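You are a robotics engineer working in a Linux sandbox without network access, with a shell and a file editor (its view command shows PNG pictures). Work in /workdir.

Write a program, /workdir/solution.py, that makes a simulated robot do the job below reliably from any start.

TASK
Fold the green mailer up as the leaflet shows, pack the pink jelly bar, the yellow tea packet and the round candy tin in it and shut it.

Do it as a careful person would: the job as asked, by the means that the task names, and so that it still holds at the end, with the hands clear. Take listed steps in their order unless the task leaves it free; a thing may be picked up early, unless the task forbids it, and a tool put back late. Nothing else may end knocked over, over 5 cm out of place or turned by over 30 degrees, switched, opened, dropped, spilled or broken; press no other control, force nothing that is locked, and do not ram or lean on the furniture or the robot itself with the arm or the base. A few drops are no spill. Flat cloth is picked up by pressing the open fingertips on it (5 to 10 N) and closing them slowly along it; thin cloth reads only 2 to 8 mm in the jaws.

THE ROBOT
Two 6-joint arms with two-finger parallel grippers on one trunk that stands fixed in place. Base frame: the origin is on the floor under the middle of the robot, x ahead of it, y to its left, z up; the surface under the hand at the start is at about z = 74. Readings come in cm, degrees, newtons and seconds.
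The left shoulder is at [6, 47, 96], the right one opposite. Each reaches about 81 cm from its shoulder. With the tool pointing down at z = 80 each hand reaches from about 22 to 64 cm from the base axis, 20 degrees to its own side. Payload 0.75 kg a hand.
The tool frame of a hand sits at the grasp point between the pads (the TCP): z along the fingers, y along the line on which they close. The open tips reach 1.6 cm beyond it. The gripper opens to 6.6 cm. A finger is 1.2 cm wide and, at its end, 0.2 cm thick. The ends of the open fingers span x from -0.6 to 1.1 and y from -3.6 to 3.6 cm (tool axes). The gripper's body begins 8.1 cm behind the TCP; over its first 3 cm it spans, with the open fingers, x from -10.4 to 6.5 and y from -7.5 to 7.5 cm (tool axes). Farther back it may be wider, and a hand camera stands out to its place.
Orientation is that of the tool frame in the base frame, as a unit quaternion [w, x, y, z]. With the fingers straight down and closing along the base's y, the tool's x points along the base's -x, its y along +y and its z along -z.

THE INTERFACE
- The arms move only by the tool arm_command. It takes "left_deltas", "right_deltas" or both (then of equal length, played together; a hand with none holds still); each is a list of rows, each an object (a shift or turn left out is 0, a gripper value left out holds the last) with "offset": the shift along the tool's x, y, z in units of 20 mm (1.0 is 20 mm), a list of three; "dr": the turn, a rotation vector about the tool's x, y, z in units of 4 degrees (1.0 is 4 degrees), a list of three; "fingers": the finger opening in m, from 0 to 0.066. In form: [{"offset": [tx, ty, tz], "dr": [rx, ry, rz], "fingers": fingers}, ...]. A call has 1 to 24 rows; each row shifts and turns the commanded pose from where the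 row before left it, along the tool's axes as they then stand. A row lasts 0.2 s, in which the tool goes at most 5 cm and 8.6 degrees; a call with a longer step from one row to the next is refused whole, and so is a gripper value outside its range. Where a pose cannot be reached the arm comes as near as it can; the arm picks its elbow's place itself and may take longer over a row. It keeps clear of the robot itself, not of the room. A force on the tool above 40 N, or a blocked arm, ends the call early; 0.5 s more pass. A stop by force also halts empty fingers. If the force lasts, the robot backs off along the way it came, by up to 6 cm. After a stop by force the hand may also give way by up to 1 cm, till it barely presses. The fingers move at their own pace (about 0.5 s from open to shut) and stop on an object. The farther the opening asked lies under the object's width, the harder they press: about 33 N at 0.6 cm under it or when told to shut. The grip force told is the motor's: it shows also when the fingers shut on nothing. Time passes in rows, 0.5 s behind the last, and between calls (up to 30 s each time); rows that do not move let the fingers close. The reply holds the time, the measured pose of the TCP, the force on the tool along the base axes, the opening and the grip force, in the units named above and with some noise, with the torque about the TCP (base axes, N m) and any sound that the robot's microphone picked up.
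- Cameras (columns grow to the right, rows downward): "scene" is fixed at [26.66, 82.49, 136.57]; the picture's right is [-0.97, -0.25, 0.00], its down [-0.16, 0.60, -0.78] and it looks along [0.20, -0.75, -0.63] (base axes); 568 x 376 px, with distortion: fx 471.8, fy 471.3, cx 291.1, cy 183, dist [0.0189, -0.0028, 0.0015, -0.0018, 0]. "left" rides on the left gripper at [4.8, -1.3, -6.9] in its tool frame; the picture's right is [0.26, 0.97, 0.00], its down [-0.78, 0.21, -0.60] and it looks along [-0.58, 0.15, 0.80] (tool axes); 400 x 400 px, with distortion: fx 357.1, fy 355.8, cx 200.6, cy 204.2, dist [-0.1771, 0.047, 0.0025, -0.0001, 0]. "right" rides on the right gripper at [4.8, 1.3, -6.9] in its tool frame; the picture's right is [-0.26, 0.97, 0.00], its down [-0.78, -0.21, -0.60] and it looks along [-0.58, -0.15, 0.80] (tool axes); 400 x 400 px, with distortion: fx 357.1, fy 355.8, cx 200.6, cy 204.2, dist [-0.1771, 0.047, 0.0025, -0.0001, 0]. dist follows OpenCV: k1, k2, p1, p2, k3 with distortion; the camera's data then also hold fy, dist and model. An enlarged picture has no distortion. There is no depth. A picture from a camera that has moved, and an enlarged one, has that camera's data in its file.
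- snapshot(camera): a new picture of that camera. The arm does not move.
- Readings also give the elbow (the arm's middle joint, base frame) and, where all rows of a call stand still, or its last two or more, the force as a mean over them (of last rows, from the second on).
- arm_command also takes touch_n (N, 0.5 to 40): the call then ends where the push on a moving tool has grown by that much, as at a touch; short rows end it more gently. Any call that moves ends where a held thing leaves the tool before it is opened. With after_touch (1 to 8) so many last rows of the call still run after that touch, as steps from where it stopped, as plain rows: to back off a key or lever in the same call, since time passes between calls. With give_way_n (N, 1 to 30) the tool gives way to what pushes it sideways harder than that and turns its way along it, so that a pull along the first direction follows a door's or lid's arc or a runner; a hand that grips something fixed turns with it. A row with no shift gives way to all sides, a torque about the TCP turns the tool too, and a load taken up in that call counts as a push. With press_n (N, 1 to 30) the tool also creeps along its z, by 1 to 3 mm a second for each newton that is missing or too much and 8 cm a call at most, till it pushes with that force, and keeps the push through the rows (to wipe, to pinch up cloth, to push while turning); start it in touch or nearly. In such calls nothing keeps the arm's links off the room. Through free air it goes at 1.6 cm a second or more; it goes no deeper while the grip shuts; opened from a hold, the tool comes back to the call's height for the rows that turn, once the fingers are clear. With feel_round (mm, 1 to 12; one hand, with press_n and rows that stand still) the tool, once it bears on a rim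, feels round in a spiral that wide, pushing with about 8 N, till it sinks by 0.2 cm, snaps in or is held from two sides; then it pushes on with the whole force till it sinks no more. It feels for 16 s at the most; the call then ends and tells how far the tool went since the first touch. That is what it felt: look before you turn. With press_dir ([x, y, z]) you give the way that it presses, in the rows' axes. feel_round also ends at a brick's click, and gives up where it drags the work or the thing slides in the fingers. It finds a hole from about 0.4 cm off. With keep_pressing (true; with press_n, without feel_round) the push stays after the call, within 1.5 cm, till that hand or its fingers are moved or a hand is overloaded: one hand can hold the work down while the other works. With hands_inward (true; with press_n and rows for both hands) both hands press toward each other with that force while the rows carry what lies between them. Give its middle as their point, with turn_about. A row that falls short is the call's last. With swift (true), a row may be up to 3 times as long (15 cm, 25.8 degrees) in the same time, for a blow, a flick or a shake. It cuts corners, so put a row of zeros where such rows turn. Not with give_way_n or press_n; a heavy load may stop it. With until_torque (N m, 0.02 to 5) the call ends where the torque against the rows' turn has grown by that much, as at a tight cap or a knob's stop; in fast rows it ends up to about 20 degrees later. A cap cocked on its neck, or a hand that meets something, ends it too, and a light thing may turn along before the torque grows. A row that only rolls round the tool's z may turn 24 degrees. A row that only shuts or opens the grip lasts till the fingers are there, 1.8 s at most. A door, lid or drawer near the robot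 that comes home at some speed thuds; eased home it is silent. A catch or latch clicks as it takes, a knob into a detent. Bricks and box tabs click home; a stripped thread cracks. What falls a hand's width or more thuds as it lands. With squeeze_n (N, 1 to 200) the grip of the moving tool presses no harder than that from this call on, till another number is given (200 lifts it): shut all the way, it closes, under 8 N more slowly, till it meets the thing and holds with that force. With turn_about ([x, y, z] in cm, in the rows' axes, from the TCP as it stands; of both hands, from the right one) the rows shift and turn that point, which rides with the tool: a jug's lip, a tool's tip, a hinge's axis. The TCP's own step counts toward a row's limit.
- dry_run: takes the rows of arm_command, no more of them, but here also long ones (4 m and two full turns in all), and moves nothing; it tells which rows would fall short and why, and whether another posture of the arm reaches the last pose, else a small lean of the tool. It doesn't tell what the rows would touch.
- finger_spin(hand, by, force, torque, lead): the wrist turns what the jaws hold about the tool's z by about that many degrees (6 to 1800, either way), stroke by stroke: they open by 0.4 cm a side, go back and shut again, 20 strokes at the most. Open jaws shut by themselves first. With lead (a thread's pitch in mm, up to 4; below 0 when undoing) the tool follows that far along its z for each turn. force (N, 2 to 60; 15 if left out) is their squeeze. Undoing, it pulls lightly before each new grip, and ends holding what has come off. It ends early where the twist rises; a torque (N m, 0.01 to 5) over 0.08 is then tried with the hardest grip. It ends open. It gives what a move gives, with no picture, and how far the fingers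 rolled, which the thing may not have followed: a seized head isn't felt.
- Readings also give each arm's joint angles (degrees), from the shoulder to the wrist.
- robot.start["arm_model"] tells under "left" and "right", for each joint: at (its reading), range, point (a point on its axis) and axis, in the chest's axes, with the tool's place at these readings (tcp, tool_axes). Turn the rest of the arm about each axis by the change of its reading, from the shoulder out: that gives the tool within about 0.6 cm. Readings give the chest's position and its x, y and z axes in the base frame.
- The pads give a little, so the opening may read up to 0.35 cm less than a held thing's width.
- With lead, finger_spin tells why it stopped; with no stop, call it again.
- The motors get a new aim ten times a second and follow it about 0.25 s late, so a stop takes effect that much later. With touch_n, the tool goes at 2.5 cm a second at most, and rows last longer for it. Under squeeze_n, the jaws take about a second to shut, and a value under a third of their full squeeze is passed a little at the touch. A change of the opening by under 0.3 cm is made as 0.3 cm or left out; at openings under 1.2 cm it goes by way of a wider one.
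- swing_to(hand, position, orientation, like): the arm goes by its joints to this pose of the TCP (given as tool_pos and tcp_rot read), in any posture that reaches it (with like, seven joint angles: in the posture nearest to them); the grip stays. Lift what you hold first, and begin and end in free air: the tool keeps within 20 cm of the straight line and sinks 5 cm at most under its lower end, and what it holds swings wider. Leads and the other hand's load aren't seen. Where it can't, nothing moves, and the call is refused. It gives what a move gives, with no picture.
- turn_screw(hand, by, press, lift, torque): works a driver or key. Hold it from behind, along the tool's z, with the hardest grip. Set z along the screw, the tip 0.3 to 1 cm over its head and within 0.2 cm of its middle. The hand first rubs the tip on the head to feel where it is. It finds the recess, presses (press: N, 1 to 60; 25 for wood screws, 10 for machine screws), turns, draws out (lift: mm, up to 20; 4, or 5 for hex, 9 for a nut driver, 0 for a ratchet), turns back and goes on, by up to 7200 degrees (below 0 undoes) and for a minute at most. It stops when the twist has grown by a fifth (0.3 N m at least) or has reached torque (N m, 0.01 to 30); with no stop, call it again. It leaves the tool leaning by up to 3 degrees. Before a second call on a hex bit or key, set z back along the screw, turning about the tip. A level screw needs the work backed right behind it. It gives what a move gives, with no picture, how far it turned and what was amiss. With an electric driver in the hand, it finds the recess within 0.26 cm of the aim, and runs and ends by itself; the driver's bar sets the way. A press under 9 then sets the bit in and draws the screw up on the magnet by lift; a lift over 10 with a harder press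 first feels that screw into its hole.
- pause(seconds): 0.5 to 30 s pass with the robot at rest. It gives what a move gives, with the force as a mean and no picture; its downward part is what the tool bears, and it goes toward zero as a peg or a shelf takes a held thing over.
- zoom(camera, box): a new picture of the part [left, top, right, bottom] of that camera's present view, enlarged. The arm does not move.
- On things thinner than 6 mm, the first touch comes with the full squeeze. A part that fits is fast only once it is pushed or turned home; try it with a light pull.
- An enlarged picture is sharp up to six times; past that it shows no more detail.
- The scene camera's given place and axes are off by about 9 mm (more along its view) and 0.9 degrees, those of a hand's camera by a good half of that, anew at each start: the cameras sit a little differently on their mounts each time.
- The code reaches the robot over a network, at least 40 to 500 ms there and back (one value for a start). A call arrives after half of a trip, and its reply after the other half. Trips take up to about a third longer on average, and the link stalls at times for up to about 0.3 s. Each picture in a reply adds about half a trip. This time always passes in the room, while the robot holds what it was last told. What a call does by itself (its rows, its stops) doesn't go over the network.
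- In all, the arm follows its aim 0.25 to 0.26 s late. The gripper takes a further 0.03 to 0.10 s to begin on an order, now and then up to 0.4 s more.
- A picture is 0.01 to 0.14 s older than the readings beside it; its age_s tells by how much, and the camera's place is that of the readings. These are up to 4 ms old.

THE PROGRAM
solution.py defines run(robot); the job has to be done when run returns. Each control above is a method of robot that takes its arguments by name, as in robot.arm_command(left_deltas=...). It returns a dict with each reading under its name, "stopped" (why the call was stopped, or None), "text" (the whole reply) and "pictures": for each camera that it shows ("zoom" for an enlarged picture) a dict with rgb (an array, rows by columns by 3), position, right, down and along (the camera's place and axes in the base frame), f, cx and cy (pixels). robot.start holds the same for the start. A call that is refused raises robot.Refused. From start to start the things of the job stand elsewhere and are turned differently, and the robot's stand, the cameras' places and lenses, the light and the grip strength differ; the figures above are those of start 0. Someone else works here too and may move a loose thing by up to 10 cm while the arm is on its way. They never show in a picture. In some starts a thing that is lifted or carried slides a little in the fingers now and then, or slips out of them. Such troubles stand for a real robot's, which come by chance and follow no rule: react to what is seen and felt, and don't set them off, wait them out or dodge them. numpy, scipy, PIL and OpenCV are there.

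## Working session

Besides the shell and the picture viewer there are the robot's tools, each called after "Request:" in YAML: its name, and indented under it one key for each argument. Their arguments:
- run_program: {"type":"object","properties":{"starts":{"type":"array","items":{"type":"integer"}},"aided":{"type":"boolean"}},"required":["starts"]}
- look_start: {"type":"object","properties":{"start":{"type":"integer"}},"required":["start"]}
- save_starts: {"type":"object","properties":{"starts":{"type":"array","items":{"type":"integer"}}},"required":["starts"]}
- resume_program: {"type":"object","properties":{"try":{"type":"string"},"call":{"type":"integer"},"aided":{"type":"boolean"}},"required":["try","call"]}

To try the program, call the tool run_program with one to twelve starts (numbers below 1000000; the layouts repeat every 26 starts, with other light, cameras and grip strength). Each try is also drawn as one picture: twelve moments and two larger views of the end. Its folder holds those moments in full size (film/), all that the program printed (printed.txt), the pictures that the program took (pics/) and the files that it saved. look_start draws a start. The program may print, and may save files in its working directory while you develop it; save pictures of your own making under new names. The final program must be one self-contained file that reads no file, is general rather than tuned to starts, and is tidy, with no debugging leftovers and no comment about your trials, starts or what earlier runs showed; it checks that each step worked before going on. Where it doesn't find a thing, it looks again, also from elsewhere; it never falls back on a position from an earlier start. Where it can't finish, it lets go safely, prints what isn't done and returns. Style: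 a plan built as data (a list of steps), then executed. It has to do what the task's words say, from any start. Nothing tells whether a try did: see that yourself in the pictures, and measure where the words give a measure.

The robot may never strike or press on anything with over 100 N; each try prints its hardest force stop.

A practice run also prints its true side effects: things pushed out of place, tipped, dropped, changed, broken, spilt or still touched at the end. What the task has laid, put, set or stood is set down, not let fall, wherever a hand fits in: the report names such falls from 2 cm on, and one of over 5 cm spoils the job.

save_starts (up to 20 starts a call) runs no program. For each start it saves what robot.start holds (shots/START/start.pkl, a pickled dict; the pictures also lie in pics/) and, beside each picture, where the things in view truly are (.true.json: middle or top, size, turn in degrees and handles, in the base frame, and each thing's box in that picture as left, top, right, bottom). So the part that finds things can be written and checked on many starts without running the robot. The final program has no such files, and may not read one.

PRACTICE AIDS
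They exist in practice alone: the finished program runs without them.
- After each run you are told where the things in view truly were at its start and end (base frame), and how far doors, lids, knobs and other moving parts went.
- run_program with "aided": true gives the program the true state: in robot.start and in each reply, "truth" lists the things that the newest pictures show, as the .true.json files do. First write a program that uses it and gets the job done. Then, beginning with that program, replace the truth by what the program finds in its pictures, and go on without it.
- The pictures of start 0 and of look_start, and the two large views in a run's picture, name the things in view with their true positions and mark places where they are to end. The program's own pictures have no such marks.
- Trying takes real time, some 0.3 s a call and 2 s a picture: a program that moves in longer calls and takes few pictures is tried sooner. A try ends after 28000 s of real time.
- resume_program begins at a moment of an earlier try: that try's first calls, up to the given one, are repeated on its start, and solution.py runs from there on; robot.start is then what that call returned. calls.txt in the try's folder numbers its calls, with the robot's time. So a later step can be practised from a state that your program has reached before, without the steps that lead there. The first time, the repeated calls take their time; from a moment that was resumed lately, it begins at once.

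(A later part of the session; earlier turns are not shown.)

```bash
cd /workdir && cat src/arm.py src/model.py src/motion.py
```

```text
from functools import lru_cache
from itertools import combinations, product

import cv2
import numpy as np
from scipy.spatial import ConvexHull
from scipy.spatial.transform import Rotation

HANDS = ("left", "right")
TABLE_Z = 74.0
UP = np.array([0.0, 0.0, 1.0])


def unit(v):
    v = np.asarray(v, float)
    return v / np.linalg.norm(v)


def rot(vector):
    return cv2.Rodrigues(np.asarray(vector, float))[0]


def rotvec(matrix):
    return Rotation.from_matrix(matrix).as_rotvec()


def rx(a):
    c, s = np.cos(a), np.sin(a)
    return np.array([[1, 0, 0], [0, c, -s], [0, s, c]])


def ry(a):
    c, s = np.cos(a), np.sin(a)
    return np.array([[c, 0, s], [0, 1, 0], [-s, 0, c]])


def rz(a):
    c, s = np.cos(a), np.sin(a)
    return np.array([[c, -s, 0], [s, c, 0], [0, 0, 1]])


def frame(R=np.eye(3), p=(0, 0, 0)):
    T = np.eye(4)
    T[:3, :3], T[:3, 3] = R, p
    return T


def inverse(T):
    return frame(T[:3, :3].T, -T[:3, :3].T @ T[:3, 3])


def apply(T, points):
    return np.asarray(points, float) @ T[:3, :3].T + T[:3, 3]


def blend(A, B, t):
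    turn = rotvec(A[:3, :3].T @ B[:3, :3])
    return frame(A[:3, :3] @ rot(turn * t), A[:3, 3] + (B[:3, 3] - A[:3, 3]) * t)


def gap(A, B):
    """Distance (cm) and angle (degrees) between two poses."""
    cosine = (np.trace(A[:3, :3].T @ B[:3, :3]) - 1) / 2
    return np.linalg.norm(A[:3, 3] - B[:3, 3]), np.degrees(np.arccos(np.clip(cosine, -1, 1)))


class Kinematics:
    """One arm's joints (radians), in the sense of the right arm; the left arm is its mirror image."""

    FLANGE = ry(np.pi / 2)
    STIFFNESS = np.array([150, 265, 227, 30, 37, 10.4])

    def __init__(self, hand, start):
        model = start["arm_model"][hand]
        points = np.array(model["point"])
        self.sense = np.array([-1, 1, 1, -1, 1, -1] if hand == "left" else [1] * 6)
        self.shoulder = points[1] + np.round(start["chest position"], 1)
        upper = points[3] - points[1]
        self.upper = np.linalg.norm(upper)
        self.kink = np.arctan2(np.hypot(*upper[:2]), upper[2]) - np.radians(model["at"][1])
        self.fore = np.linalg.norm(points[5] - points[3])
        self.wrist = np.linalg.norm(np.array(model["tcp"]) - points[5])
        self.limits = np.radians(np.delete(model["range"], 2, axis=0))

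    def joints(self, reading):
        return np.radians(np.delete(reading, 2)) * self.sense

    def links(self, q):
        """The elbow, the wrist's centre and the tool's pose."""
        base = rz(q[0])
        elbow = self.shoulder + base @ ry(q[1] + self.kink) @ UP * self.upper
        fore = base @ ry(q[1] + q[2] - np.pi / 2)
        wrist = elbow + fore[:, 0] * self.fore
        hand = fore @ rx(q[3]) @ ry(q[4]) @ rx(q[5])
        return elbow, wrist, frame(hand @ self.FLANGE, wrist + hand[:, 0] * self.wrist)

    def pose(self, q):
        return self.links(q)[2]

    def give(self, q, point, force):
        """How far the soft joints' aims must lie ahead for the tool to push with this force at this point."""
        local = apply(inverse(self.pose(q)), point)
        levers = np.array([apply(self.pose(q + 1e-4 * step), local) - point for step in np.eye(6)]) / 1e-4
        return levers @ force / 100 / self.STIFFNESS

    def solve_all(self, poses):
        """For tool poses (elbow up, wrist bent down): the joints, and how far (cm) each is within reach."""
        w = poses[..., :3, 3] - poses[..., :3, 2] * self.wrist - self.shoulder
        spare = self.upper + self.fore - np.linalg.norm(w, axis=-1)
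        reach = np.clip(self.upper + self.fore - spare, 15, self.upper + self.fore - 1e-6)
        inner = np.arccos((self.upper ** 2 + reach ** 2 - self.fore ** 2) / (2 * self.upper * reach))
        q0 = np.arctan2(w[..., 1], w[..., 0])
        q1 = np.arctan2(np.hypot(w[..., 0], w[..., 1]), w[..., 2]) - inner - self.kink
        q2 = np.arccos((reach ** 2 - self.upper ** 2 - self.fore ** 2) / (2 * self.upper * self.fore)) + self.kink
        c0, s0, c, s = np.cos(q0), np.sin(q0), np.sin(q1 + q2), -np.cos(q1 + q2)
        fore = np.stack([c0 * c, s0 * c, -s, -s0, c0, 0 * c, c0 * s, s0 * s, c], axis=-1).reshape(*q0.shape, 3, 3)
        M = fore @ poses[..., :3, :3] @ self.FLANGE.T
        return np.stack([q0, q1, q2, np.arctan2(M[..., 1, 0], -M[..., 2, 0]), np.arccos(np.clip(M[..., 0, 0], -1, 1)),
                         np.arctan2(M[..., 0, 1], M[..., 0, 2])], axis=-1), spare

    def solve(self, pose):
        """The joints for one pose, or None out of reach."""
        q, spare = self.solve_all(pose)
        return q if spare > 0.05 else None


# The mailer's frame: origin on the table under the middle of its floor, x toward the lid, y to the left.
CARD = 0.3


def mirrored(half):
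    return half + [(x, -y) for x, y in reversed(half)]


def mailer_panels():
    """name -> (parent, a point of the crease, the direction away from it, outline) in the flat blank."""
    notch = [(-10.95 + np.cos(a), np.sin(a)) for a in np.linspace(np.pi / 2, 0.2, 5)]
    corner = [(23.9 + 2 * np.cos(a), 4.7 + 2 * np.sin(a)) for a in np.linspace(0, np.pi / 2, 6)]
    ear = [(5.35, 8.0), (10.55, 8.0), (10.4, 10.2), (8.95, 12.5), (5.75, 12.5), (5.35, 12.1)]
    wing = [(11.15, 7.2), (20.0, 7.2), (18.3, 11.85), (15.2, 11.85), (13.6, 10.85), (12.3, 9.7), (11.5, 8.5)]
    panels = {
        "floor": (None, (0, 0), (0, 0), mirrored([(5.15, 8.33), (-5.15, 8.33)])),
        "front": ("floor", (-5.15, 0), (-1, 0), mirrored([(-5.15, 8.0), (-10.95, 8.0)] + notch)),
        "back": ("floor", (5.15, 0), (1, 0), mirrored([(10.95, 8.0), (5.15, 8.0)])),
        "lid": ("back", (10.95, 0), (1, 0), mirrored([(20.8, 7.2), (10.95, 7.2)])),
        "flap": ("lid", (20.8, 0), (1, 0), mirrored(corner + [(20.8, 6.7)])),
    }
    for side, s in (("left", 1), ("right", -1)):
        for name, parent, crease, outline in (
                ("front ear", "front", 8.0, [(-x, y) for x, y in ear]),
                ("back ear", "back", 8.0, ear),
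                ("wing", "lid", 7.2, wing),
                ("outer", "floor", 8.33, [(-5.2, 8.33), (5.2, 8.33), (5.2, 14.13), (-5.2, 14.13)]),
                ("top", side + " outer", 14.13, [(-4.8, 14.13), (4.8, 14.13), (4.8, 14.79), (-4.8, 14.79)]),
                ("inner", side + " top", 14.79, [(-4.8, 14.79), (4.8, 14.79), (4.5, 20.44), (-4.5, 20.44)])):
            panels[f"{side} {name}"] = (parent, (0, s * crease), (0, s), [(x, s * y) for x, y in outline])
    return panels


PANELS = mailer_panels()
NAMES = list(PANELS)
SLOTS = [[(x, s * y) for x, y in ((-1.1, 7.44), (1.1, 7.44), (1.1, 7.92), (-1.1, 7.92))] for s in (1, -1)]
GRID, GRID_ORIGIN = 40, np.array([-12.0, -22.0])


def panel_chart():
    """The flat blank as a raster of panel numbers (-1: no card)."""
    chart = np.full((44 * GRID, 40 * GRID), -1, np.int16)
    shapes = [(PANELS[name][3], k) for k, name in enumerate(NAMES)] + [(slot, -1) for slot in SLOTS]
    for outline, number in shapes:
        cv2.fillPoly(chart, [np.round((np.array(outline) - GRID_ORIGIN) * GRID).astype(np.int32)], number)
    return chart


CHART = panel_chart()


def panel_at(xy):
    cell = np.round((np.nan_to_num(xy) - GRID_ORIGIN) * GRID)
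    return CHART[np.clip(cell[..., 1], 0, CHART.shape[0] - 1).astype(int), np.clip(cell[..., 0], 0, CHART.shape[1] - 1).astype(int)]


def edge_samples(spacing=0.35):
    """Points on the blank's cut edges: panel number, place, outward direction."""
    found = []
    for outline, number in [(PANELS[name][3], k) for k, name in enumerate(NAMES)] + [(slot, 0) for slot in SLOTS]:
        corners = np.array(outline)
        for a, b in zip(corners, np.roll(corners, -1, axis=0)):
            count = int(round(np.linalg.norm(b - a) / spacing))
            for t in (np.arange(count) + 0.5) / max(count, 1):
                point, normal = a + (b - a) * t, unit([b[1] - a[1], a[0] - b[0]])
                for outward in (normal, -normal):
                    if panel_at(point + 0.07 * outward) < 0 and panel_at(point - 0.07 * outward) == number:
                        found.append([number, *point, *outward])
    found = np.array(found)
    return found[:, 0].astype(int), found[:, 1:3], found[:, 3:5]


EDGE_PANEL, EDGE_POINT, EDGE_OUT = edge_samples()


def panel_frames(folds, base=np.eye(4)):
    """For each panel, the transform from the flat blank to its place with these folds (degrees)."""
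    frames = {"floor": base}
    for name, (parent, crease, away, _) in PANELS.items():
        if parent:
            R = rot(np.array([away[1], -away[0], 0.0]) * np.radians(folds.get(name, 0.0)))
            pivot = np.array([*crease, CARD / 2])
            frames[name] = frames[parent] @ frame(R, pivot - R @ pivot)
    return frames


def cast(frames, origin, rays):
    """For each ray: how far (in ray lengths) it goes before it meets card, and whether that is a green face."""
    depth, green = np.full(len(rays), np.inf), np.zeros(len(rays), bool)
    for number, name in enumerate(NAMES):
        T = frames[name]
        o, d = T[:3, :3].T @ (origin - T[:3, 3]), rays @ T[:3, :3]
        rise = np.where(np.abs(d[:, 2]) < 1e-6, 1e-6, d[:, 2])
        levels = np.linspace(CARD, 0, 4) if o[2] > CARD / 2 else np.linspace(0, CARD, 4)
        for k, level in enumerate(levels):
            t = (level - o[2]) / rise
            hit = (t > 0) & (t < depth) & (panel_at(o[:2] + t[:, None] * d[:, :2]) == number)
            depth[hit], green[hit] = t[hit], k == 0
    return depth, green


def cuboid(x, y, z):
    return np.array([[a, b, c] for a in x for b in y for c in z], float)


TIP = np.array([0.25, 0.0, 1.78])


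def hand_hulls(hand, opening):
    """The gripper as convex parts (corner points in the tool's frame)."""
    half = opening / 2
    sections = [(1.78, (-0.35, 0.85), (0.0, 0.2)), (-3.6, (-2.3, 2.0), (0.4, 2.45)), (-5.3, (-2.9, 2.6), (0.55, 2.55)),
                (-7.0, (-1.9, 1.9), (0.6, 2.55))]
    finger = np.vstack([cuboid(x, (half + y[0], half + y[1]), [z]) for z, x, y in sections])
    side = -1.4 if hand == "left" else 1.4
    return [finger, finger * [1, -1, 1], cuboid((-2, 2), (-7.5, 7.5), (-6.9, -9.5)),
            cuboid((-3.6, 3.3), (-3, 3), (-8.3, -20)), cuboid((2, 6.5), (side - 1.2, side + 1.2), (-6.5, -8.8)),
            np.vstack([cuboid([x], (-2.2, 2.2), [z]) for x, z in ((-10.2, -8.1), (-11.7, -10.6), (-7.5, -13), (-3.6, -12.5), (-6.3, -10))])]


def hull_planes(points):
    return np.unique(ConvexHull(points).equations.round(4), axis=0)


def wire(points, spacing=1.0):
    """Points along the edges of a convex body."""
    edges = {tuple(sorted(pair)) for face in ConvexHull(points).simplices for pair in combinations(face, 2)}
    return np.vstack([np.linspace(points[a], points[b], int(np.linalg.norm(points[a] - points[b]) / spacing) + 2)
                      for a, b in edges])


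@lru_cache(None)
def hand_shape(hand, opening):
    """The gripper's parts as planes, its corners, and points on its edges."""
    hulls = hand_hulls(hand, opening)
    return [hull_planes(hull) for hull in hulls], np.vstack(hulls), np.vstack([wire(hull, 1.5) for hull in hulls])


def card_points(spacing=0.8):
    grid = np.stack(np.meshgrid(np.arange(-11, 26, spacing), np.arange(-21, 21, spacing)), axis=-1).reshape(-1, 2)
    flat = np.vstack([grid, EDGE_POINT[::2] - 0.1 * EDGE_OUT[::2]])
    return {name: np.insert(flat[panel_at(flat) == k], 2, CARD / 2, axis=1) for k, name in enumerate(NAMES)}


CARD_POINTS = card_points()


class Trouble(Exception):
    """A step did not work and cannot be repeated."""


class Stopped(Trouble):
    """A move was cut short."""


def off_body(hand, pose, opening, margin=0.0):
    x, _, z = apply(pose, hand_shape(hand, np.ceil(opening))[2]).T
    return not np.any((x < 17.8 + margin) & (z < 83.8 + margin))


class Arm:
    """Keeps track of one arm's commanded pose and aims past each joint's friction and sag."""

    def __init__(self, hand, start):
        self.hand = hand
        self.kin = Kinematics(hand, start)
        self.trim = np.zeros((2, 6))
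        self.way = np.zeros(6)
        self.offset = np.zeros(6)
        self.read(start)
        self.aim = self.pose.copy()
        self.opening = 6.6
        self.goal = None
        self.unsure = True

    def read(self, reply):
        w, x, y, z = reply[self.hand + "_tcp_rot"]
        self.pose = frame(Rotation.from_quat([x, y, z, w]).as_matrix(), reply[self.hand + "_tool_pos"])
        self.q = self.kin.joints(reply[self.hand + "_joint angles"])
        solved = self.kin.solve(self.pose)
        if solved is not None and np.abs(solved - self.q).max() < np.radians(0.4):
            self.q = (self.q + 2 * solved) / 3
        self.width = reply[self.hand + "_gripper_width"]
        self.force = np.array(reply[self.hand + "_force"])

    def lose(self):
        """After a stop the commanded pose is only roughly known."""
        self.aim, self.goal, self.unsure = self.kin.pose(self.q + self.lead(self.q, 0) / 2), None, True

    @property
    def true(self):
        return self.kin.pose(self.q + self.offset)

    def solve(self, pose):
        q = self.kin.solve(pose)
        return None if q is None else q - self.offset

    def allows(self, q, opening):
        """Whether the robot takes an aim for these true joint angles: in range and clear of its own body."""
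        if q is None or np.any(np.abs(np.degrees(q - self.offset))[[1, 3, 4, 5]] > [69, 170, 120, 170]):
            return False
        return off_body(self.hand, self.kin.pose(q - self.offset), opening, 0.6)

    def lead(self, q, way):
        """How far the command must lie ahead of the joints for them to move this way (0: to rest)."""
        reach = np.hypot(*(self.kin.links(q)[1] - self.kin.shoulder)[:2])
        rising = np.radians([0.2, -0.15, 0.12, 0.2, 0.2, 0.2]) + self.trim[0]
        falling = np.radians([-0.18, -0.1 - 0.044 * reach, -0.7, -0.18, -0.33, -0.22]) + self.trim[1]
        return (rising + falling) / 2 + way * (rising - falling) / 2

    def commands(self, last, path, rest):
        """Commanded poses that make the joints follow a path of joint angles."""
        aims = []
        for q in path:
            step = q - last
            moving = np.abs(step) > np.radians(0.03)
            self.way = np.where(moving, np.sign(step), self.way)
            last = np.where(moving, q, last)
            aims.append(self.kin.pose(q + self.lead(q, self.way)))
        if rest:
            aims += [aims[-1]] * 2 + [self.kin.pose(path[-1] + self.lead(path[-1], 0.4 * self.way))]
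        return aims

    def learn(self, start, goal):
        """After a move through free air: take over part of what the joints have missed."""
        for j in np.flatnonzero(np.abs(self.q - start) > np.radians(0.15)):
            miss = np.clip(goal[j] - self.q[j], -0.006, 0.006)
            self.trim[0 if self.way[j] > 0 else 1, j] += 0.3 * miss
        self.trim = np.clip(self.trim, -0.01, 0.01)

    def row(self, aim, opening):
        shift = self.aim[:3, :3].T @ (aim[:3, 3] - self.aim[:3, 3])
        turn = np.degrees(rotvec(self.aim[:3, :3].T @ aim[:3, :3]))
        self.aim = aim
        return {"offset": (shift / 2).tolist(), "dr": (turn / 4).tolist(), "fingers": float(np.clip(opening, 0, 6.6)) / 100}


class Arms:
    """Plays paths of tool poses, as the motors read them, on one or both arms."""

    def __init__(self, robot):
        self.robot = robot
        self.arm = {hand: Arm(hand, robot.start) for hand in HANDS}
        self.text = ""

    def __getitem__(self, hand):
        return self.arm[hand]

    def take(self, reply):
        for arm in self.arm.values():
            arm.read(reply)
        self.text += reply["text"]
        return reply

    def swing(self, hand, pose):
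        """Go by the joints; this also sets the commanded pose to a known value."""
        x, y, z, w = Rotation.from_matrix(pose[:3, :3]).as_quat()
        arm = self.arm[hand]
        like = np.insert(np.degrees(arm.kin.solve(pose)) * arm.kin.sense, 2, 0.0)
        self.take(self.robot.swing_to(hand=hand, position=pose[:3, 3].tolist(), orientation=[w, x, y, z],
                                      like=like.tolist()))
        arm.aim, arm.goal, arm.unsure = pose.copy(), None, False

    def settle(self, hand):
        """In free air: where the hand is not where it was sent, set its commanded pose anew."""
        arm = self.arm[hand]
        if arm.unsure or arm.goal is not None and np.any(np.array(gap(arm.kin.pose(arm.goal), arm.pose)) > (0.8, 2.5)):
            try:
                self.swing(hand, arm.kin.pose(arm.q + arm.lead(arm.q, 0)))
            except self.robot.Refused:
                arm.unsure = True
            arm.goal = arm.q

    def play(self, paths, openings=None, pushes=None, rest=True, free=False, **options):
        """Each path has one pose a row; openings (cm) are one value or one a row."""
        count = max(len(path) for path in paths.values())
        aims, grips, joints, before = {}, {}, {}, {}
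        for hand, path in paths.items():
            arm = self.arm[hand]
            joints[hand] = [arm.solve(pose) for pose in list(path) + [path[-1]] * (count - len(path))]
            if any(q is None for q in joints[hand]):
                raise Trouble(f"the {hand} hand does not reach")
            for k, (point, force) in enumerate((pushes or {}).get(hand, [])):
                if np.any(force):
                    joints[hand][k] = joints[hand][k] + arm.kin.give(joints[hand][k] + arm.offset, point, force)
            joints[hand][len(path):] = [joints[hand][len(path) - 1]] * (count - len(path))
            before[hand] = arm.q if arm.goal is None else arm.goal
            arm.goal = joints[hand][-1]
            aims[hand] = arm.commands(before[hand], joints[hand], rest)
            grip = list(np.atleast_1d((openings or {}).get(hand, arm.opening)))
            grips[hand] = grip + [grip[-1]] * (len(aims[hand]) - len(grip))
            if not all(off_body(hand, aim, width) for aim, width in zip(aims[hand], grips[hand])):
                arm.goal = None
                raise Trouble(f"the {hand} hand would meet the robot")
            arm.opening = grip[-1]
        rows = {hand: [] for hand in paths}
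        for k in range(len(next(iter(aims.values())))):
            starts = {hand: self.arm[hand].aim for hand in paths}
            parts = int(max(max(d / 4.8, a / 8.3) for d, a in (gap(starts[h], aims[h][k]) for h in paths))) + 1
            for part in range(1, parts + 1):
                for hand in paths:
                    rows[hand].append(self.arm[hand].row(blend(starts[hand], aims[hand][k], part / parts), grips[hand][k]))
        total = len(next(iter(rows.values())))
        for chunk in np.array_split(np.arange(total), (total + 23) // 24):
            deltas = {hand + "_deltas": [rows[hand][k] for k in chunk] for hand in paths}
            reply = self.take(self.robot.arm_command(**deltas, **options))
            if reply["stopped"] or "out of reach" in reply["text"]:
                slipped = "left the tool" in (reply["stopped"] or "")
                for hand in paths if slipped else HANDS:
                    self.arm[hand].lose()
                if slipped:
                    return reply
                raise Stopped(reply["stopped"] or "a hand fell short")
        if free:
            for hand in paths:
                self.arm[hand].learn(before[hand], joints[hand][-1])
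        return reply


def line(A, B, step=3.0, turn=7.0):
    """Poses from A (left out) to B, at most step cm and turn degrees apart."""
    distance, angle = gap(A, B)
    count = int(max(distance / step, angle / turn)) + 1
    return [blend(A, B, (k + 1) / count) for k in range(count)]


def tool_axes(roll, lean=(0, 0)):
    """Fingers down with the hand's camera looking along the bearing roll (degrees); lean then moves
    the wrist over by so many degrees toward x and y."""
    return rot(np.radians([-lean[1], lean[0], 0])) @ rz(np.radians(roll)) @ np.diag([-1.0, 1.0, -1.0])
```

```bash
cd /workdir && cat src/dev.py src/vision.py src/x_22.py src/x_21.py src/x_20.py src/x_19.py src/x_18.py src/x_17.py src/x_16.py src/x_15.py src/x_10.py
```

```text
import pickle, sys
LOG = []
LOCAL = False


class Spy:
    """Development only: records every call."""
    def __init__(self, robot):
        self.r = robot
        self.start = robot.start
        self.Refused = robot.Refused
        self.last = robot.start
        self.n = 0

    def __getattr__(self, name):
        def call(**kw):
            r = getattr(self.r, name)(**kw)
            self.n += 1
            if name != 'dry_run': self.last = r
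            if LOCAL: return r
            with open('text.txt', 'a') as f: print('---', self.n, name, {k: (len(v) if k.endswith('deltas') else v) for k, v in kw.items()}, r.get('stopped'), '\n' + r['text'], file=f)
            return r
        return call


def truth_box(truth):
    th = {t['name']: t for t in truth}
    m = th['green mailer']
    a = np.radians(m['yaw'] + 90)
    return frame(rz(a), [m['centre'][0], m['centre'][1], TABLE_Z])


def angles(truth):
    found = {t['name'][13:]: t['now'] for t in truth if 'now' in t}
    th = {t['name'][13:]: t for t in truth if 'pivot' in t}
    m = [t for t in truth if t['name'] == 'green mailer']
    if m and m[0]['tilt'] < 2:
        B = inverse(truth_box(truth))
        for wall, e, kids in (('back wall', 1, ('lid', 'left back ear', 'right back ear')), ('front wall', -1, ('left front ear', 'right front ear'))):
            P = [apply(B, th[k]['pivot']) for k in kids if k in th]
            if wall not in found and P:
                found[wall] = float(np.mean([np.degrees(np.arctan2(p[2] - 0.15, e * p[0] - 5.15)) for p in P]))
    return found


def say(*a):
    with open('log.txt', 'a') as f:
        print(*a, file=f)


def fine_box(truth):
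    P = []; Q = []
    ref = {'back wall': (5.15, 0), 'front wall': (-5.15, 0)}
    for n, s in (('left', 1), ('right', -1)):
        ref.update({n + ' outer wall': (0, s * 8.33)})
    for t in truth:
        if t['name'][13:] in ref: P.append(ref[t['name'][13:]]); Q.append(t['pivot'][:2])
    if len(P) < 3:
        return truth_box(truth)
    P = np.array(P); Q = np.array(Q); p = P - P.mean(0); q = Q - Q.mean(0)
    a = np.arctan2((p[:, 0] * q[:, 1] - p[:, 1] * q[:, 0]).sum(), (p * q).sum())
    return frame(rz(a), [*(Q.mean(0) - rz(a)[:2, :2] @ P.mean(0)), 74])


def brief(truth):
    m = [t for t in truth if t['name'] == 'green mailer']
    s = ' '.join(''.join(w[0] for w in k.split()) + f'={v:.0f}' for k, v in sorted(angles(truth).items()) if abs(v) >= 1)
    return (f"{m[0]['centre']} {m[0]['yaw']} t{m[0]['tilt']} " if m else '') + s


def zoom_at(robot, cam, p, size):
    d = np.array(p) - cam['position']; z = d @ cam['along']
    u = cam['cx'] + cam['f'] * d @ cam['right'] / z; v = cam['cy'] + cam['f'] * d @ cam['down'] / z
    w = size / 2 * cam['f'] / z
    return robot.zoom(camera='scene', box=[int(max(u - w, 0)), int(max(v - w * .66, 0)), int(min(u + w, 568)), int(min(v + w * .66, 376))])


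TRUTHNAME = {'front wall': 'front', 'back wall': 'back', 'lid': 'lid', 'flap': 'flap', 'tuck flap': 'flap'}
for s_ in ('left', 'right'):
    TRUTHNAME.update({s_ + ' front ear': s_ + ' front ear', s_ + ' back ear': s_ + ' back ear', s_ + ' lid wing': s_ + ' wing', s_ + ' outer wall': s_ + ' outer', s_ + ' wall top': s_ + ' top', s_ + ' inner wall': s_ + ' inner'})


class Lab(Cell):
    """Development only: uses the true state, logs, and saves its state for resuming."""
    OFFSETS = {6: ([-0.2, -0.6, 0.6, 0.3, -0.2, 1.9], [-0.1, -0.3, 0.4, 1, -0.6, 2.3]),
               1: ([-0.2, 0.8, -1.1, 0.7, 1.4, -2.0], [-1.6, -0.3, 0.1, 4.8, 0.4, 2.4])}

    def __init__(self, robot, start, resume=None):
        np.set_printoptions(precision=2, suppress=True, linewidth=200)
        super().__init__(Spy(robot)); A = self.arms
        self.states = {}
        self.board, self.table_x, self.leaflet_x = frame(rz(np.radians(-78)), (38.3, -24, 74)), 20, 59
        if resume and not LOCAL:
            self.states = pickle.load(open(f'/workdir/runs/{resume[0]}/state.pkl', 'rb'))
            self.cam, self.box, arms, self.keys, *rest = self.states[resume[1]]
            if rest: self.folds = rest[0]
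            self.robot.n = resume[1]
            for h in HANDS:
                A[h].aim, A[h].way, A[h].trim, A[h].opening, A[h].offset, A[h].goal = arms[h]
        else:
            self.cam = {k: v for k, v in robot.start['pictures']['scene'].items() if k != 'rgb'}
            if LOCAL: start = None
            for h, o in zip(HANDS, self.OFFSETS.get(start, ([0] * 6, [0] * 6))): A[h].offset = np.radians(o)
            for h in HANDS: A.swing(h, frame(A[h].pose[:3, :3], A[h].pose[:3, 3] + [0, 0, 1.0]))
            self.look()

    def save(self):
        A = self.arms
        if LOCAL: return
        self.states[self.robot.n] = (self.cam, self.box, {h: (A[h].aim.copy(), A[h].way.copy(), A[h].trim.copy(), A[h].opening, A[h].offset, A[h].goal) for h in HANDS}, dict(self.keys), dict(self.folds))
        pickle.dump(self.states, open('state.pkl', 'wb'))

    def look(self):
        t = self.robot.last['truth']
        self.box = fine_box(t); self.folds.update({TRUTHNAME[k]: v for k, v in angles(t).items()})

    def log(self, h, tag=''):
        r = self.robot.last; self.folds.update({TRUTHNAME[k]: v for k, v in angles(r['truth']).items()}); self.save()
        w = self.arms[h].width / 2; T = inverse(self.box) @ self.arms[h].true; f = self.keys[h][FINGER] if h in self.keys else 0
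        say(self.robot.n, r['time'], tag, h[0], apply(T, TIP + [0, f * w, 0]), f'w{2*w:.2f}/{r[h + "_gripper_force"]:.0f}', np.round(self.box[:3, :3].T @ self.arms[h].force).astype(int), brief(r['truth']), r.get('touch', ''), 'CLICK' if 'click' in r['text'] else '')
        if LOCAL: self.robot.r.snap(f'{self.robot.n} {tag}')

    def zoom(self, p=(0, 0, 3), size=35):
        r = zoom_at(self.robot, self.cam, apply(self.box, p), size); self.save()
        return r

    def follow(self, hand, keys, *a, **kw):
        tag = sys._getframe(1).f_code.co_name
        try: super().follow(hand, keys, *a, **kw)
        except Stopped as e: self.log(hand, 'STOP ' + str(e)); say(self.robot.last['text'][-400:]); raise
        self.log(hand, tag)

    def travel(self, hand, k):
        super().travel(hand, k); self.log(hand, 'to')

    def park(self, hand, *a):
        super().park(hand, *a); self.log(hand, 'park')

    def slide(self, place):
        say('slide', self.place(), '->', place); super().slide(np.array(place, float)); self.log('left', 'slid')

    def drag(self, hand, place, *a):
        super().drag(hand, np.array(place, float), *a); self.log(hand, 'dragged')

    def spot(self, moves, *a):
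        p = super().spot(moves, *a)
        say('spot', p, {n: round(float(v[0]), 1) for n, v in self.room(moves, p[None], True).items() if v[0] < 2.5})
        return p

    def pack(self, name, y, z):
        """Aided."""
        t = [t for t in self.robot.last['truth'] if t['name'] == name][0]
        width = t['size'][1]; hand = 'right'; arm = self.arms[hand]
        down = item_key(y, z + 0.55, 0)
        options = []
        for flip in (0, 180):
            G = frame(rz(np.radians(t['yaw'] + flip)), (*t['centre'][:2], t['centre'][2] - 0.9 + 0.45)) @ key_pose(moved(item_key(0, 0, 0), (-1.2, 0, 0)))
            q = arm.kin.solve(G)
            if arm.allows(q, 6.6): options.append((abs(q[5] - arm.kin.solve(self.box @ key_pose(down))[5]), G))
        G = min(options, key=lambda o: o[0])[1]
        w = min(width + 2.2, 6.6)
        self.reach(hand, frame(p=3.5 * UP) @ G, w)
        self.arms.play({hand: line(frame(p=3.5 * UP) @ G, G, 1.2)}, {hand: w}); self.log(hand, 'at item')
        self.arms.play({hand: [G] * 2}, {hand: 0}, rest=False, squeeze_n=4); self.log(hand, 'gripped')
        for _ in range(3):
            if arm.width < width + 0.1: break
            self.arms.take(self.robot.pause(seconds=1)); self.log(hand, 'waited')
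        self.arms.play({hand: line(G, frame(p=10 * UP) @ G, 2)}, rest=False); self.log(hand, 'lifted')
        above = moved(down, (0, 0, 9 - z))
        top = self.box @ key_pose(above)
        q0, q1 = arm.q + arm.offset, arm.kin.solve(top)
        self.arms.play({hand: [arm.kin.pose(q) for q in np.linspace(q0, q1, 16)[1:]]}); self.keys[hand] = above; self.log(hand, 'carried')
        self.follow(hand, [down], rest=True)
        self.follow(hand, [moved(down, opening=width + 0.7)] * 5, squeeze_n=200)
        self.follow(hand, [moved(above, opening=width + 0.7)], step=2.5)
        say([(t['name'], apply(inverse(self.box), t['centre']), t['yaw']) for t in self.robot.last['truth'] if t['name'] == name])


class View:
    """A picture without lens distortion, with the camera's stated pose and a map of the green card."""

    def __init__(self, picture):
        rgb = np.ascontiguousarray(picture["rgb"])
        self.K = np.array([[picture["f"], 0, picture["cx"]], [0, picture.get("fy", picture["f"]), picture["cy"]], [0, 0, 1]])
        if "dist" in picture:
            rgb = cv2.undistort(rgb, self.K, np.array(picture["dist"], float))
        self.rgb = rgb
        self.height, self.width = rgb.shape[:2]
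        u, _, vt = np.linalg.svd(np.array([picture["right"], picture["down"], picture["along"]], float).T)
        self.stated = frame(u @ vt, picture["position"])
        self.pose = self.stated.copy()
        self.hidden = rgb.max(axis=2) == 0
        r, g, b = cv2.GaussianBlur(rgb.astype(np.float32), (0, 0), 0.7).transpose(2, 0, 1)
        excess = np.minimum(g - r, g - (r + b) / 2)
        self.green = (excess > 0.12 * g + 2.5) & (g - b > 0.04 * g)
        core = cv2.erode(self.green.astype(np.uint8), np.ones((3, 3))).astype(np.float32)
        level = cv2.GaussianBlur(excess * core, (0, 0), 3) / (cv2.GaussianBlur(core, (0, 0), 3) + 1e-4)
        self.soft = np.where(level > 4, np.clip(excess / np.maximum(level, 4), 0, 1), 0).astype(np.float32)
        self.dark = cv2.morphologyEx(((g < 80) & ~self.green).astype(np.uint8), cv2.MORPH_OPEN, np.ones((13, 13))) > 0

    def project(self, points, pose=None):
        local = apply(inverse(self.pose if pose is None else pose), points)
        return local[..., :2] / np.maximum(local[..., 2:], 0.5) * np.diag(self.K)[:2] + self.K[:2, 2]

    def rays(self, pixels):
        flat = (np.asarray(pixels, float) - self.K[:2, 2]) / np.diag(self.K)[:2]
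        return np.concatenate([flat, np.ones_like(flat[..., :1])], axis=-1) @ self.pose[:3, :3].T

    def on_level(self, pixels, z):
        rays = self.rays(pixels)
        return self.pose[:3, 3] + rays * ((z - self.pose[2, 3]) / np.minimum(rays[..., 2:], -1e-3))

    def sample(self, image, pixels, outside=0):
        pixels = np.asarray(pixels, np.float32).reshape(len(pixels), -1, 2)
        return cv2.remap(image.astype(np.float32), pixels[..., 0], pixels[..., 1], cv2.INTER_LINEAR, borderValue=outside)

    def hide(self, hulls, margin):
        """Mark what these convex bodies cover."""
        mask = np.zeros((self.height, self.width), np.uint8)
        for hull in hulls:
            outline = cv2.convexHull(np.clip(self.project(hull), -5000, 5000).astype(np.int32))
            cv2.fillConvexPoly(mask, outline, 1)
        self.hidden = self.hidden | (cv2.distanceTransform(1 - mask, cv2.DIST_L2, 3) <= margin)


def match_edges(view, frames, reach):
    """Pairs the mailer's visible edge points with green borders in the picture, up to reach pixels away.
    Gives their sample numbers, flat places, normals in the picture, found pixels, and the numbers looked for."""
    eye = view.pose[:3, 3]
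    T = np.array([frames[name] for name in NAMES])[EDGE_PANEL]
    above = np.einsum("ni,ni->n", T[:, :3, 2], eye - T[:, :3, 3]) > CARD / 2
    flat = np.c_[EDGE_POINT, np.where(above, CARD, 0.0), np.ones(len(T))]
    points = np.einsum("nij,nj->ni", T, flat)[:, :3]
    outward = np.einsum("nij,nj->ni", T[:, :3, :2], EDGE_OUT)
    pixels = view.project(points)
    along = view.project(points + 0.1 * np.cross(T[:, :3, 2], outward)) - pixels
    normal = along[:, ::-1] * [1, -1] / (np.linalg.norm(along, axis=1, keepdims=True) + 1e-9)
    normal *= np.sign(np.sum(normal * (view.project(points + 0.1 * outward) - pixels), axis=1))[:, None]
    keep = np.flatnonzero((pixels > 4).all(axis=1) & (pixels < [view.width - 5, view.height - 5]).all(axis=1))
    if len(keep):
        probes = pixels[keep, None] + normal[keep, None] * np.array([-2.5, -0.7, 0.9, 2.2])[:, None]
        depth, green = (v.reshape(-1, 4) for v in cast(frames, eye, view.rays(probes).reshape(-1, 3)))
        own = (points[keep] - eye) @ view.pose[:3, 2]
        clear = view.sample(view.hidden, probes).max(axis=1) == 0
        keep = keep[clear & green[:, :2].all(axis=1) & ~green[:, 2:].any(axis=1) & (np.abs(depth[:, 1] - own) < 0.5)]
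    if not len(keep):
        return keep, flat[keep], normal[keep], pixels[keep], keep
    steps = np.arange(-reach - 3, reach + 3.01, 0.5)
    trail = pixels[keep, None] + normal[keep, None] * steps[:, None]
    profile = view.sample(view.soft, trail)
    blocked = view.sample(view.hidden | view.dark, trail, 1) > 0
    fall = (profile[:, :-8] + profile[:, 1:-7] - profile[:, 7:-1] - profile[:, 8:]) / 2
    fall[blocked[:, :-8] | blocked[:, 8:]] = 0
    best = np.argmax(fall * np.exp(-0.5 * (steps[4:-4] / reach) ** 2), axis=1)
    rows = np.arange(len(keep))
    window = profile[rows[:, None], best[:, None] + np.arange(9)]
    drop = np.maximum(window[:, :-1] - window[:, 1:], 0) ** 2
    offset = steps[best] + (drop @ (np.arange(8) * 0.5 + 0.25)) / (drop.sum(axis=1) + 1e-9)
    good = fall[rows, best] > 0.45
    hit = keep[good]
    return hit, flat[hit], normal[hit], pixels[hit] + normal[hit] * offset[good, None], keep


def edge_errors(view, pose, frames, match):
    numbers, flat, normal, found = match[:4]
    T = np.array([frames[name] for name in NAMES])[EDGE_PANEL[numbers]]
    return np.sum((view.project(np.einsum("nij,nj->ni", T, flat)[:, :3], pose) - found) * normal, axis=1)


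def refine(values, spread, errors, matcher, reaches):
    """Robust least squares round a prior (values, spread), matching anew for each reach.
    Gives the new values and their covariance."""
    prior, values = np.array(values, float), np.array(values, float)
    information = np.diag(1 / np.array(spread, float) ** 2) if np.ndim(spread) == 1 else np.linalg.inv(spread)
    nudge = 1e-3 * np.sqrt(np.diag(np.linalg.inv(information)))
    for reach in reaches:
        matches = matcher(values, reach)
        error = errors(values, matches)
        slope = np.array([(errors(values + np.eye(len(values))[k] * nudge[k], matches) - error) / nudge[k]
                          for k in range(len(values))]).T
        step = np.zeros(len(values))
        for scale in np.geomspace(max(reach / 2, 1.0), max(reach / 6, 0.8), 5):
            weight = 1 / (1 + ((error + slope @ step) / scale) ** 2) ** 2 / (2 * scale) ** 2
            normal = slope.T @ (slope * weight[:, None]) + information
            step = -np.linalg.solve(normal, slope.T @ (weight * error) + information @ (values - prior))
        values = values + step
    return values, np.linalg.inv(normal)


def nudged(pose, change):
    """The pose shifted and turned (base axes) about its own origin."""
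    return frame(rot(change[3:]) @ pose[:3, :3], pose[:3, 3] + change[:3])
def run(robot):
    c = Lab(robot, 6, ('050_start6', 179)); c.look()
    c.folds.update({'lid': -14, 'flap': 0})
    if not LOCAL: packing(c)
    closing(c)
def packing(c):
    c.play(pinch('left', front_grip('left', 1.5, 35, 89))); c.look(); c.regrip('left')
    c.bring('left', [to('right', item_key(y, z, 5)) for y in (-2.35, 2.3) for z in (0.8, 9)])
    c.play(let_go('left', c.keys['left'])); c.park('left'); c.look()
    c.pack('pink jelly bar', 2.3, 0.3); c.park('right'); c.look()
    c.pack('yellow tea packet', -2.35, 0.3); c.park('right'); c.look()
    c.pack('round candy tin', 0, 2.1); c.park('right'); c.look(); c.zoom()
def closing(c):
    c.play(pinch('left', front_grip('left', 1.5, 35, 89))); c.look(); c.regrip('left')
    M = fold_flap('right', c.folds['lid']); c.bring('left', M); c.play(M); c.look()
    M = fold_wing('right', c.folds['lid'], c.folds['right wing']); c.bring('left', M); c.play(M); c.park('right'); c.look(); c.zoom()
    c.bring('left', take_side('right'))
    c.play(let_go('left', c.keys['left'])); c.park('left'); c.look()
    c.play(take_side('right')); c.look(); c.regrip('right')
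    M = fold_wing('left', c.folds['lid'], c.folds['left wing']); c.bring('right', M); c.play(M); c.park('left'); c.look()
    M = tip_lid('left', c.folds['lid'], c.folds['flap']); c.bring('right', M + shut_lid('left') + press_lid('left', 74)); c.zoom(); c.play(M)
    c.play(leave_side('right', c.keys['right'])); c.park('right'); c.zoom()
    c.play(shut_lid('left')); c.look(); c.zoom()
    c.play(press_lid('left', c.folds['lid']))
    c.park('left'); c.zoom()
    if not LOCAL: c.zoom(); r = c.robot.pause(seconds=5); c.log('left')
def run(robot):
    c = Lab(robot, 6, ('048_start6', 163)); c.look()
    for h in HANDS: c.arms[h].unsure = False
    hand = 'right'
    c.play(roll_strip(hand))
    for opening in (0.8, 0.7, 0.85, 0.8):
        c.play(close_strip(hand))
        if c.arms[hand].width < 1.2: c.play(seat_tab(hand, opening))
        if 'click' in c.arms.text: break
        w = c.arms[hand].width + 0.3
        c.play([along(hand, [astride(hand, 8.45 - w, 2.6, 2.6), astride(hand, 8.45 - w, 1.4, 1.6)])])
    c.play(leave_strip('right')); c.park('right'); c.look()
    c.play(let_go('left', c.keys['left'])); c.park('left')
    if not LOCAL: c.zoom(); r = c.robot.pause(seconds=1); c.log('left')
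def run(robot):
    c = Lab(robot, 6, ('046_start6', 132)); c.look()
    G = front_grip('left', 1.5, 35, 89)
    c.play(pinch('left', G)); c.look(); G = c.regrip('left')
    M = open_lid('right'); c.bring('left', M); c.play(M); c.park('right'); c.look()
    M = fold_ear('right', 1, 89, c.folds.get('right back ear', 0)) + fold_ear('right', -1, 89, c.folds.get('right front ear', 0)); c.bring('left', M); c.play(M); c.park('right'); c.look()
    if not LOCAL: c.zoom()
    if min(c.folds['right back ear'], c.folds['right front ear']) < 80: return
    G = c.regrip('left')
    M = rock('left', G, -1, 62); c.bring('left', M); G = c.regrip('left'); c.play(rock('left', G, -1, 62)); c.look(); c.zoom()
    if c.folds['right outer'] < 17: return
    G = c.regrip('left')
    M = raise_strip('right'); c.bring('left', M); c.play(M)
    M = roll_strip('right'); c.bring('left', M + seat_tab('right') + leave_strip('right'), True); c.play(M)
    for opening in (0.8, 0.7, 0.85):
        c.play(seat_tab('right', opening))
        if 'click' in c.arms.text: break
        c.play([along('right', [astride('right', 7.2, 2, 2, 8.6), astride('right', 7.2, 3.4, 3.4, 8.6)])])
    c.play(leave_strip('right')); c.park('right'); c.look()
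    c.play(let_go('left', c.keys['left'])); c.park('left')
    if not LOCAL: c.zoom(); r = c.robot.pause(seconds=1); c.log('left')
def run(robot):
    c = Lab(robot, 6); c.look()
    out = []
    for hand, y, h in (('left', 7.6, 3), ('left', 20.2, 3), ('left', 14.4, 3), ('left', 3.0, 3)):
        k = key((0.5, y - 1.3, h), 0, (0, 0), OPEN)
        c.travel(hand, k)
        p = c.robot.snapshot(camera=hand)['pictures'][hand]
        v = View(p); u = v.project(apply(c.box, (0, y if y > 4 else 7.6, 0.3)))
        u = np.clip(u, 90, 310)
        z = c.robot.zoom(camera=hand, box=[int(u[0] - 90), int(u[1] - 90), int(u[0] + 90), int(u[1] + 90)])['pictures']['zoom']
        out.append((p, z, c.box, c.arms[hand].true, c.arms[hand].pose))
    pickle.dump(out, open('pics.pkl', 'wb'))
def run(robot):
    c = Lab(robot, 6, ('044_start6', 118)); c.look()
    hand = 'left'
    Y = 7.88
    def at(z, opening, lean=0, f=0):
        return key((-0.6, Y, z), -172, (-4, lean), opening, 0, (0, 0, -f))
    k = c.keys[hand]; c.keys[hand] = key(k[POINT] + (0, k[OPENING] / 2, 0), k[ROLL], k[LEAN], k[OPENING], 0)
    def go(*keys, **kw):
        c.play([along(hand, keys, step=0.5, **kw)])
        return 'click' in c.arms.text
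    done = (go(at(2.9, 1.2, 0, 6), at(2.2, 0.8, 0, 8)) or go(at(1.6, 0.8, 0, 8)) or go(at(1.0, 0.8, 0, 10))
            or go(at(1.4, 1.2), at(4.8, 1.2, 0)) or go(at(4.8, 0.3, 7), at(4.8, 0.3, 7), at(4.8, 0.3, 7))
            or go(at(4.8, 0.3, 0, 3), at(4.8, 0.3, 0, 3)) or go(at(4.8, 0.3, -7, 3), at(4.8, 0.3, -7, 3)) or go(at(4.8, 0.3, -14, 3), at(4.8, 0.3, -14, 3))
            or go(at(4.8, 0.3, -20, 3), at(4.8, 0.3, -20, 3)))
    go(moved(c.keys[hand], opening=1.3)); go(moved(c.keys[hand], opening=1.7)); go(moved(c.keys[hand], opening=3))
    go(at(8, 3.5))
    c.park('left')
    B = back_grip('right', 85)
    c.play([along('right', [moved(B, opening=4.5), drawn_back(B, 8, 4.5)])]); c.park('right')
    if not LOCAL: c.zoom(size=25); r = c.robot.pause(seconds=1); c.log('left')
def run(robot):
    c = Lab(robot, 6, ('042_start6', 82)); c.look()
    G = front_grip('right', 5.5, 46, 83)
    c.park('left')
    c.play(pinch('right', G)); c.drag('right', (40, 18, 5)); c.look()
    c.play(fold_back_ear('left') + fold_front_ear('left') + let_go('right', G)); c.park('right'); c.look()
    H = front_grip('left', 0, 0, 90)
    c.play(pinch('left', H)); c.drag('left', (42, 13, 0)); c.play(rock('left', H, 1)); c.drag('left', (41, 9, -10))
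    c.play(let_go('left', H)); c.park('left'); c.look(); c.zoom()
    B = back_grip('right', c.folds['back'] + 3)
    c.play([to('right', drawn_back(B, 8, 4.5)), along('right', [moved(B, opening=4.5), moved(B, opening=2), B, B, B], rest=True)])
    B = back_grip('right', 85)
    c.play([along('right', [B])]); c.look()
    c.play(roll_strip('left')); c.park('left')
    c.play([along('right', [moved(B, opening=4.5), drawn_back(B, 8, 4.5)])]); c.park('right')
    if not LOCAL: c.zoom(); r = c.robot.pause(seconds=1); c.log('left')
def run(robot):
    c = Lab(robot, 6, ('040_start6', 48)); c.look()
    G = front_grip('right')
    c.park('right'); H = front_grip('left', 3, 20, 92)
    c.play(pinch('left', H)); c.drag('left', (32.2, 17, 15)); c.play(let_go('left', H)); c.park('left'); c.look()
    c.play(pinch('right', G)); c.look()
    c.play(under_lid(G) + let_go('right', G) + holding('right', HOLD_BACK, 15, raise_back())); c.look()
    if c.folds['back'] < 30: return
    c.play(pinch('right', G)); c.drag('right', (35, 18, -10)); c.play(let_go('right', G)); c.look()
    c.play(holding('right', HOLD_STRIP, 16, crease_back(c.folds['back']))); c.look()
    if c.folds['back'] < 60: return
    G = front_grip('right', 5.5, 46, 83)
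    c.park('left')
    c.play(pinch('right', G)); c.drag('right', (40, 18, 5)); c.look()
    c.play(fold_back_ear('left') + fold_front_ear('left') + let_go('right', G)); c.park('right'); c.look()
    if min(c.folds['left back ear'], c.folds['left front ear']) < 60: return
    H = front_grip('left', 0, 0, 90)
    c.play(pinch('left', H)); c.drag('left', (42, 13, 0)); c.play(rock('left', H, 1)); c.drag('left', (41, 9, -10))
    c.play(let_go('left', H)); c.park('left'); c.look(); c.zoom()
    if c.folds['left outer'] < 15: return
    B = back_grip('right', c.folds['back'] + 3)
    c.play([to('right', drawn_back(B, 8, 4.5)), along('right', [moved(B, opening=4.5), moved(B, opening=2), B, B, B], rest=True)])
    B = back_grip('right', 85)
    c.play([along('right', [B])]); c.look()
    c.play(roll_strip('left')); c.park('left')
    c.play([along('right', [moved(B, opening=4.5), drawn_back(B, 8, 4.5)])]); c.park('right')
    if not LOCAL: c.zoom(); r = c.robot.pause(seconds=1); c.log('left')
def run(robot):
    c = Lab(robot, 6, ('039_start6', 39)); c.look()
    def at(radius, angle, force=0):
        return key(on_wall(-1, radius, angle, 4.5, 0.15), 0, (-5, 32), 0, 0, force * np.array([sin(angle), 0, cos(angle)]))
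    c.follow('left', [moved(c.keys['left']), moved(c.keys['left'], 5 * UP), moved(at(5.1, 140), 1.5 * UP), at(5.1, 140)], step=1.5)
    for a, f in ((148, 8), (155, 11), (162, 14), (168, 17), (174, 19), (178, 21)):
        c.follow('left', [at(5.1, a, f)] * 2, step=1.0)
    c.follow('left', [at(5.1, 150), moved(at(5.1, 140), (-3, 1, 5))], step=2)
    def at(radius, angle):
        return key(on_wall(-1, radius, angle, -5), 90, (-6, -36), 3.5, 1)
    c.follow('right', [at(5.0, 130), at(5.4, 105), at(8, 90)], step=2)
    c.zoom()
def front_key(angle, out=0.0, push=0, down=0, y=-6.3, drift=0.3):
    radial = np.array([-cos(angle), 0, sin(angle)])
    k = set_on(key((-5.15 + drift * min(angle / 30, 1), y, 0), 90, (-3, -28), OPEN, 1), 0)
    return moved(k, (5.9 + out) * radial, -radial * push - UP * down)


def crease_front():
    def at(radius, angle, back, opening):
        return key(on_wall(-1, radius, angle, -5), 90, (back, -36), opening, 1)

    return [to('right', at(7, 12, -3, OPEN)),
            along('right', [at(5.4, 14, -3, OPEN), at(4.6, 32, -8, OPEN), at(4.2, 55, -10, OPEN), at(4.2, 90, -8, 5)], step=1.2),
            *[along('right', [at(4.4, a, -6, 3.5) for a in angles_], step=1.2) for angles_ in ((104, 119, 134, 149), (157, 164), (168, 173))],
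            along('right', [at(4.7, 130, -6, 3.5), at(5.2, 95, -6, 3.5), at(8, 80, -6, 3.5)], step=2)]


def run(robot):
    c = Lab(robot, 6)
    c.leaflet_x = 59
    at = front_key
    H = key((3, -4.5, 0), 0, (12, 32))
    M = holding('left', H, 17, [along('right', [at(a, 0.8) for a in (0, 30, 65)])] + crease_front())
    for _ in range(4):
        if np.abs((c.place() - (33.0, 20, 17)) / (0.7, 1.5, 4)).max() < 1: break
        c.slide((33.0, 20, 17)); c.look()
    say(c.place(), {k: round(float(v[0]), 1) for k, v in c.room(M, c.place()[None], True).items() if v[0] < 3})
    c.travel('right', moved(at(0, 0.8), 1.3 * UP))
    c.play(M[:2]); c.look()
    for F, D, top in ((5, 3, 15), (7, 3, 15), (7, 1, 15), (7, 5, 15), (7, 3, 65)):
        if LOCAL and top < 20: continue
        c.look()
        say('trial', F, D)
        c.play([to('right', moved(at(0, 0.8), 1.3 * UP)),
                along('right', [at(0, 0.8, 0, D), at(0, 0, 2, D), at(0, 0, F, D), at(0, 0, F, D)], step=0.5),
                along('right', [at(a, 0, F) for a in range(0, 16, 5)])])
        if top > 15:
            c.play([along('right', [at(a, 0, F) for a in range(20, 36, 5)]), along('right', [at(a, 0, F) for a in range(40, top + 1, 5)])])
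        c.play([along('right', [at(top, 1.2), at(max(top - 25, 15), 2)])])
        if c.folds['front'] > 18: break
    else: return
    c.play(M[-1:])
    c.look()
    c.play(holding('left', key((3.7, 3, 0), 0, (15, 32)), 15, crease_front()))
    c.zoom()
```

```bash
cd /workdir && ./mk.sh "ops.py x_22.py" && cat lg.sh g.sh f.sh l.sh && cat t_l1.py
```

```text
#!/bin/bash
cat /workdir/runs/$1*/log.txt | sed 's/  */ /g; s/\[ /[/g; s/ play / /; s/ t0 / /; s/w0.00.2. //; s/w6.[56]..0 //; s/, 74.[12]\]/]/; s/\.0 / /; s/ *$//' | cut -c1-${2:-200}
#!/bin/bash
# drop the locked tray's angles and contacts from a log
sed -E 's/ [lr](iw|wt|ow|be|fe)=[0-9]+//g; s/ (bw|fw)=(88|89|90)//g; s/[lr](back|front) ear\|[lr](inner|outer|top)(:[0-9]+)? ?//g; s/ play / /; s/pink jelly bar/jelly/g; s/yellow tea packet/tea/g; s/round candy tin/tin/g; s/[LR].f.\|front:[0-3] ?//g; s/(floor|jelly|tin)\|(jelly|tea|tin) ?//g'
#!/bin/bash
# drop locked-side angles and their contacts from a log
sed -E 's/ (l|r)(iw|wt|ow|be|fe)=(8[0-9]|9[0-9]|10[0-2]) l\1//; s/ (bw|fw)=(88|89|90)//g; s/ [lr]?[a-z]* ?[a-z]*\|[lr](inner|top|outer):[0-9]\b//g' | sed -E "s/ $1(iw|wt|ow|be|fe)=[0-9]+//g; s/ \|[a-z]+ *//; s/ play / /"
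#!/bin/bash
python $1 2>&1 | sed 's/  */ /g; s/\[ /[/g; s/R.f.|floor:[0-9]*//g; s/, 74.1.\]/]/; s/ t0 / /; s/w0.00.2. //; s/w6.6..0 //; s/\[0 0 0\] //' | cut -c1-${2:-230}
from loc import *
S=Sim(6,packed=1,pose=(36.4,3.7,0),folds={**LOCKED('left','right'),'left wing':(10,0),'lid':(-14,0)})
for n,v in (('lid',-14),('left wing',10)): S.rest[NAMES.index(n)-1]=v
go(S,'ops x_22')
S.draw(S.frames[-24::2],views=((250,25),),cols=4,size=(300,240))
```

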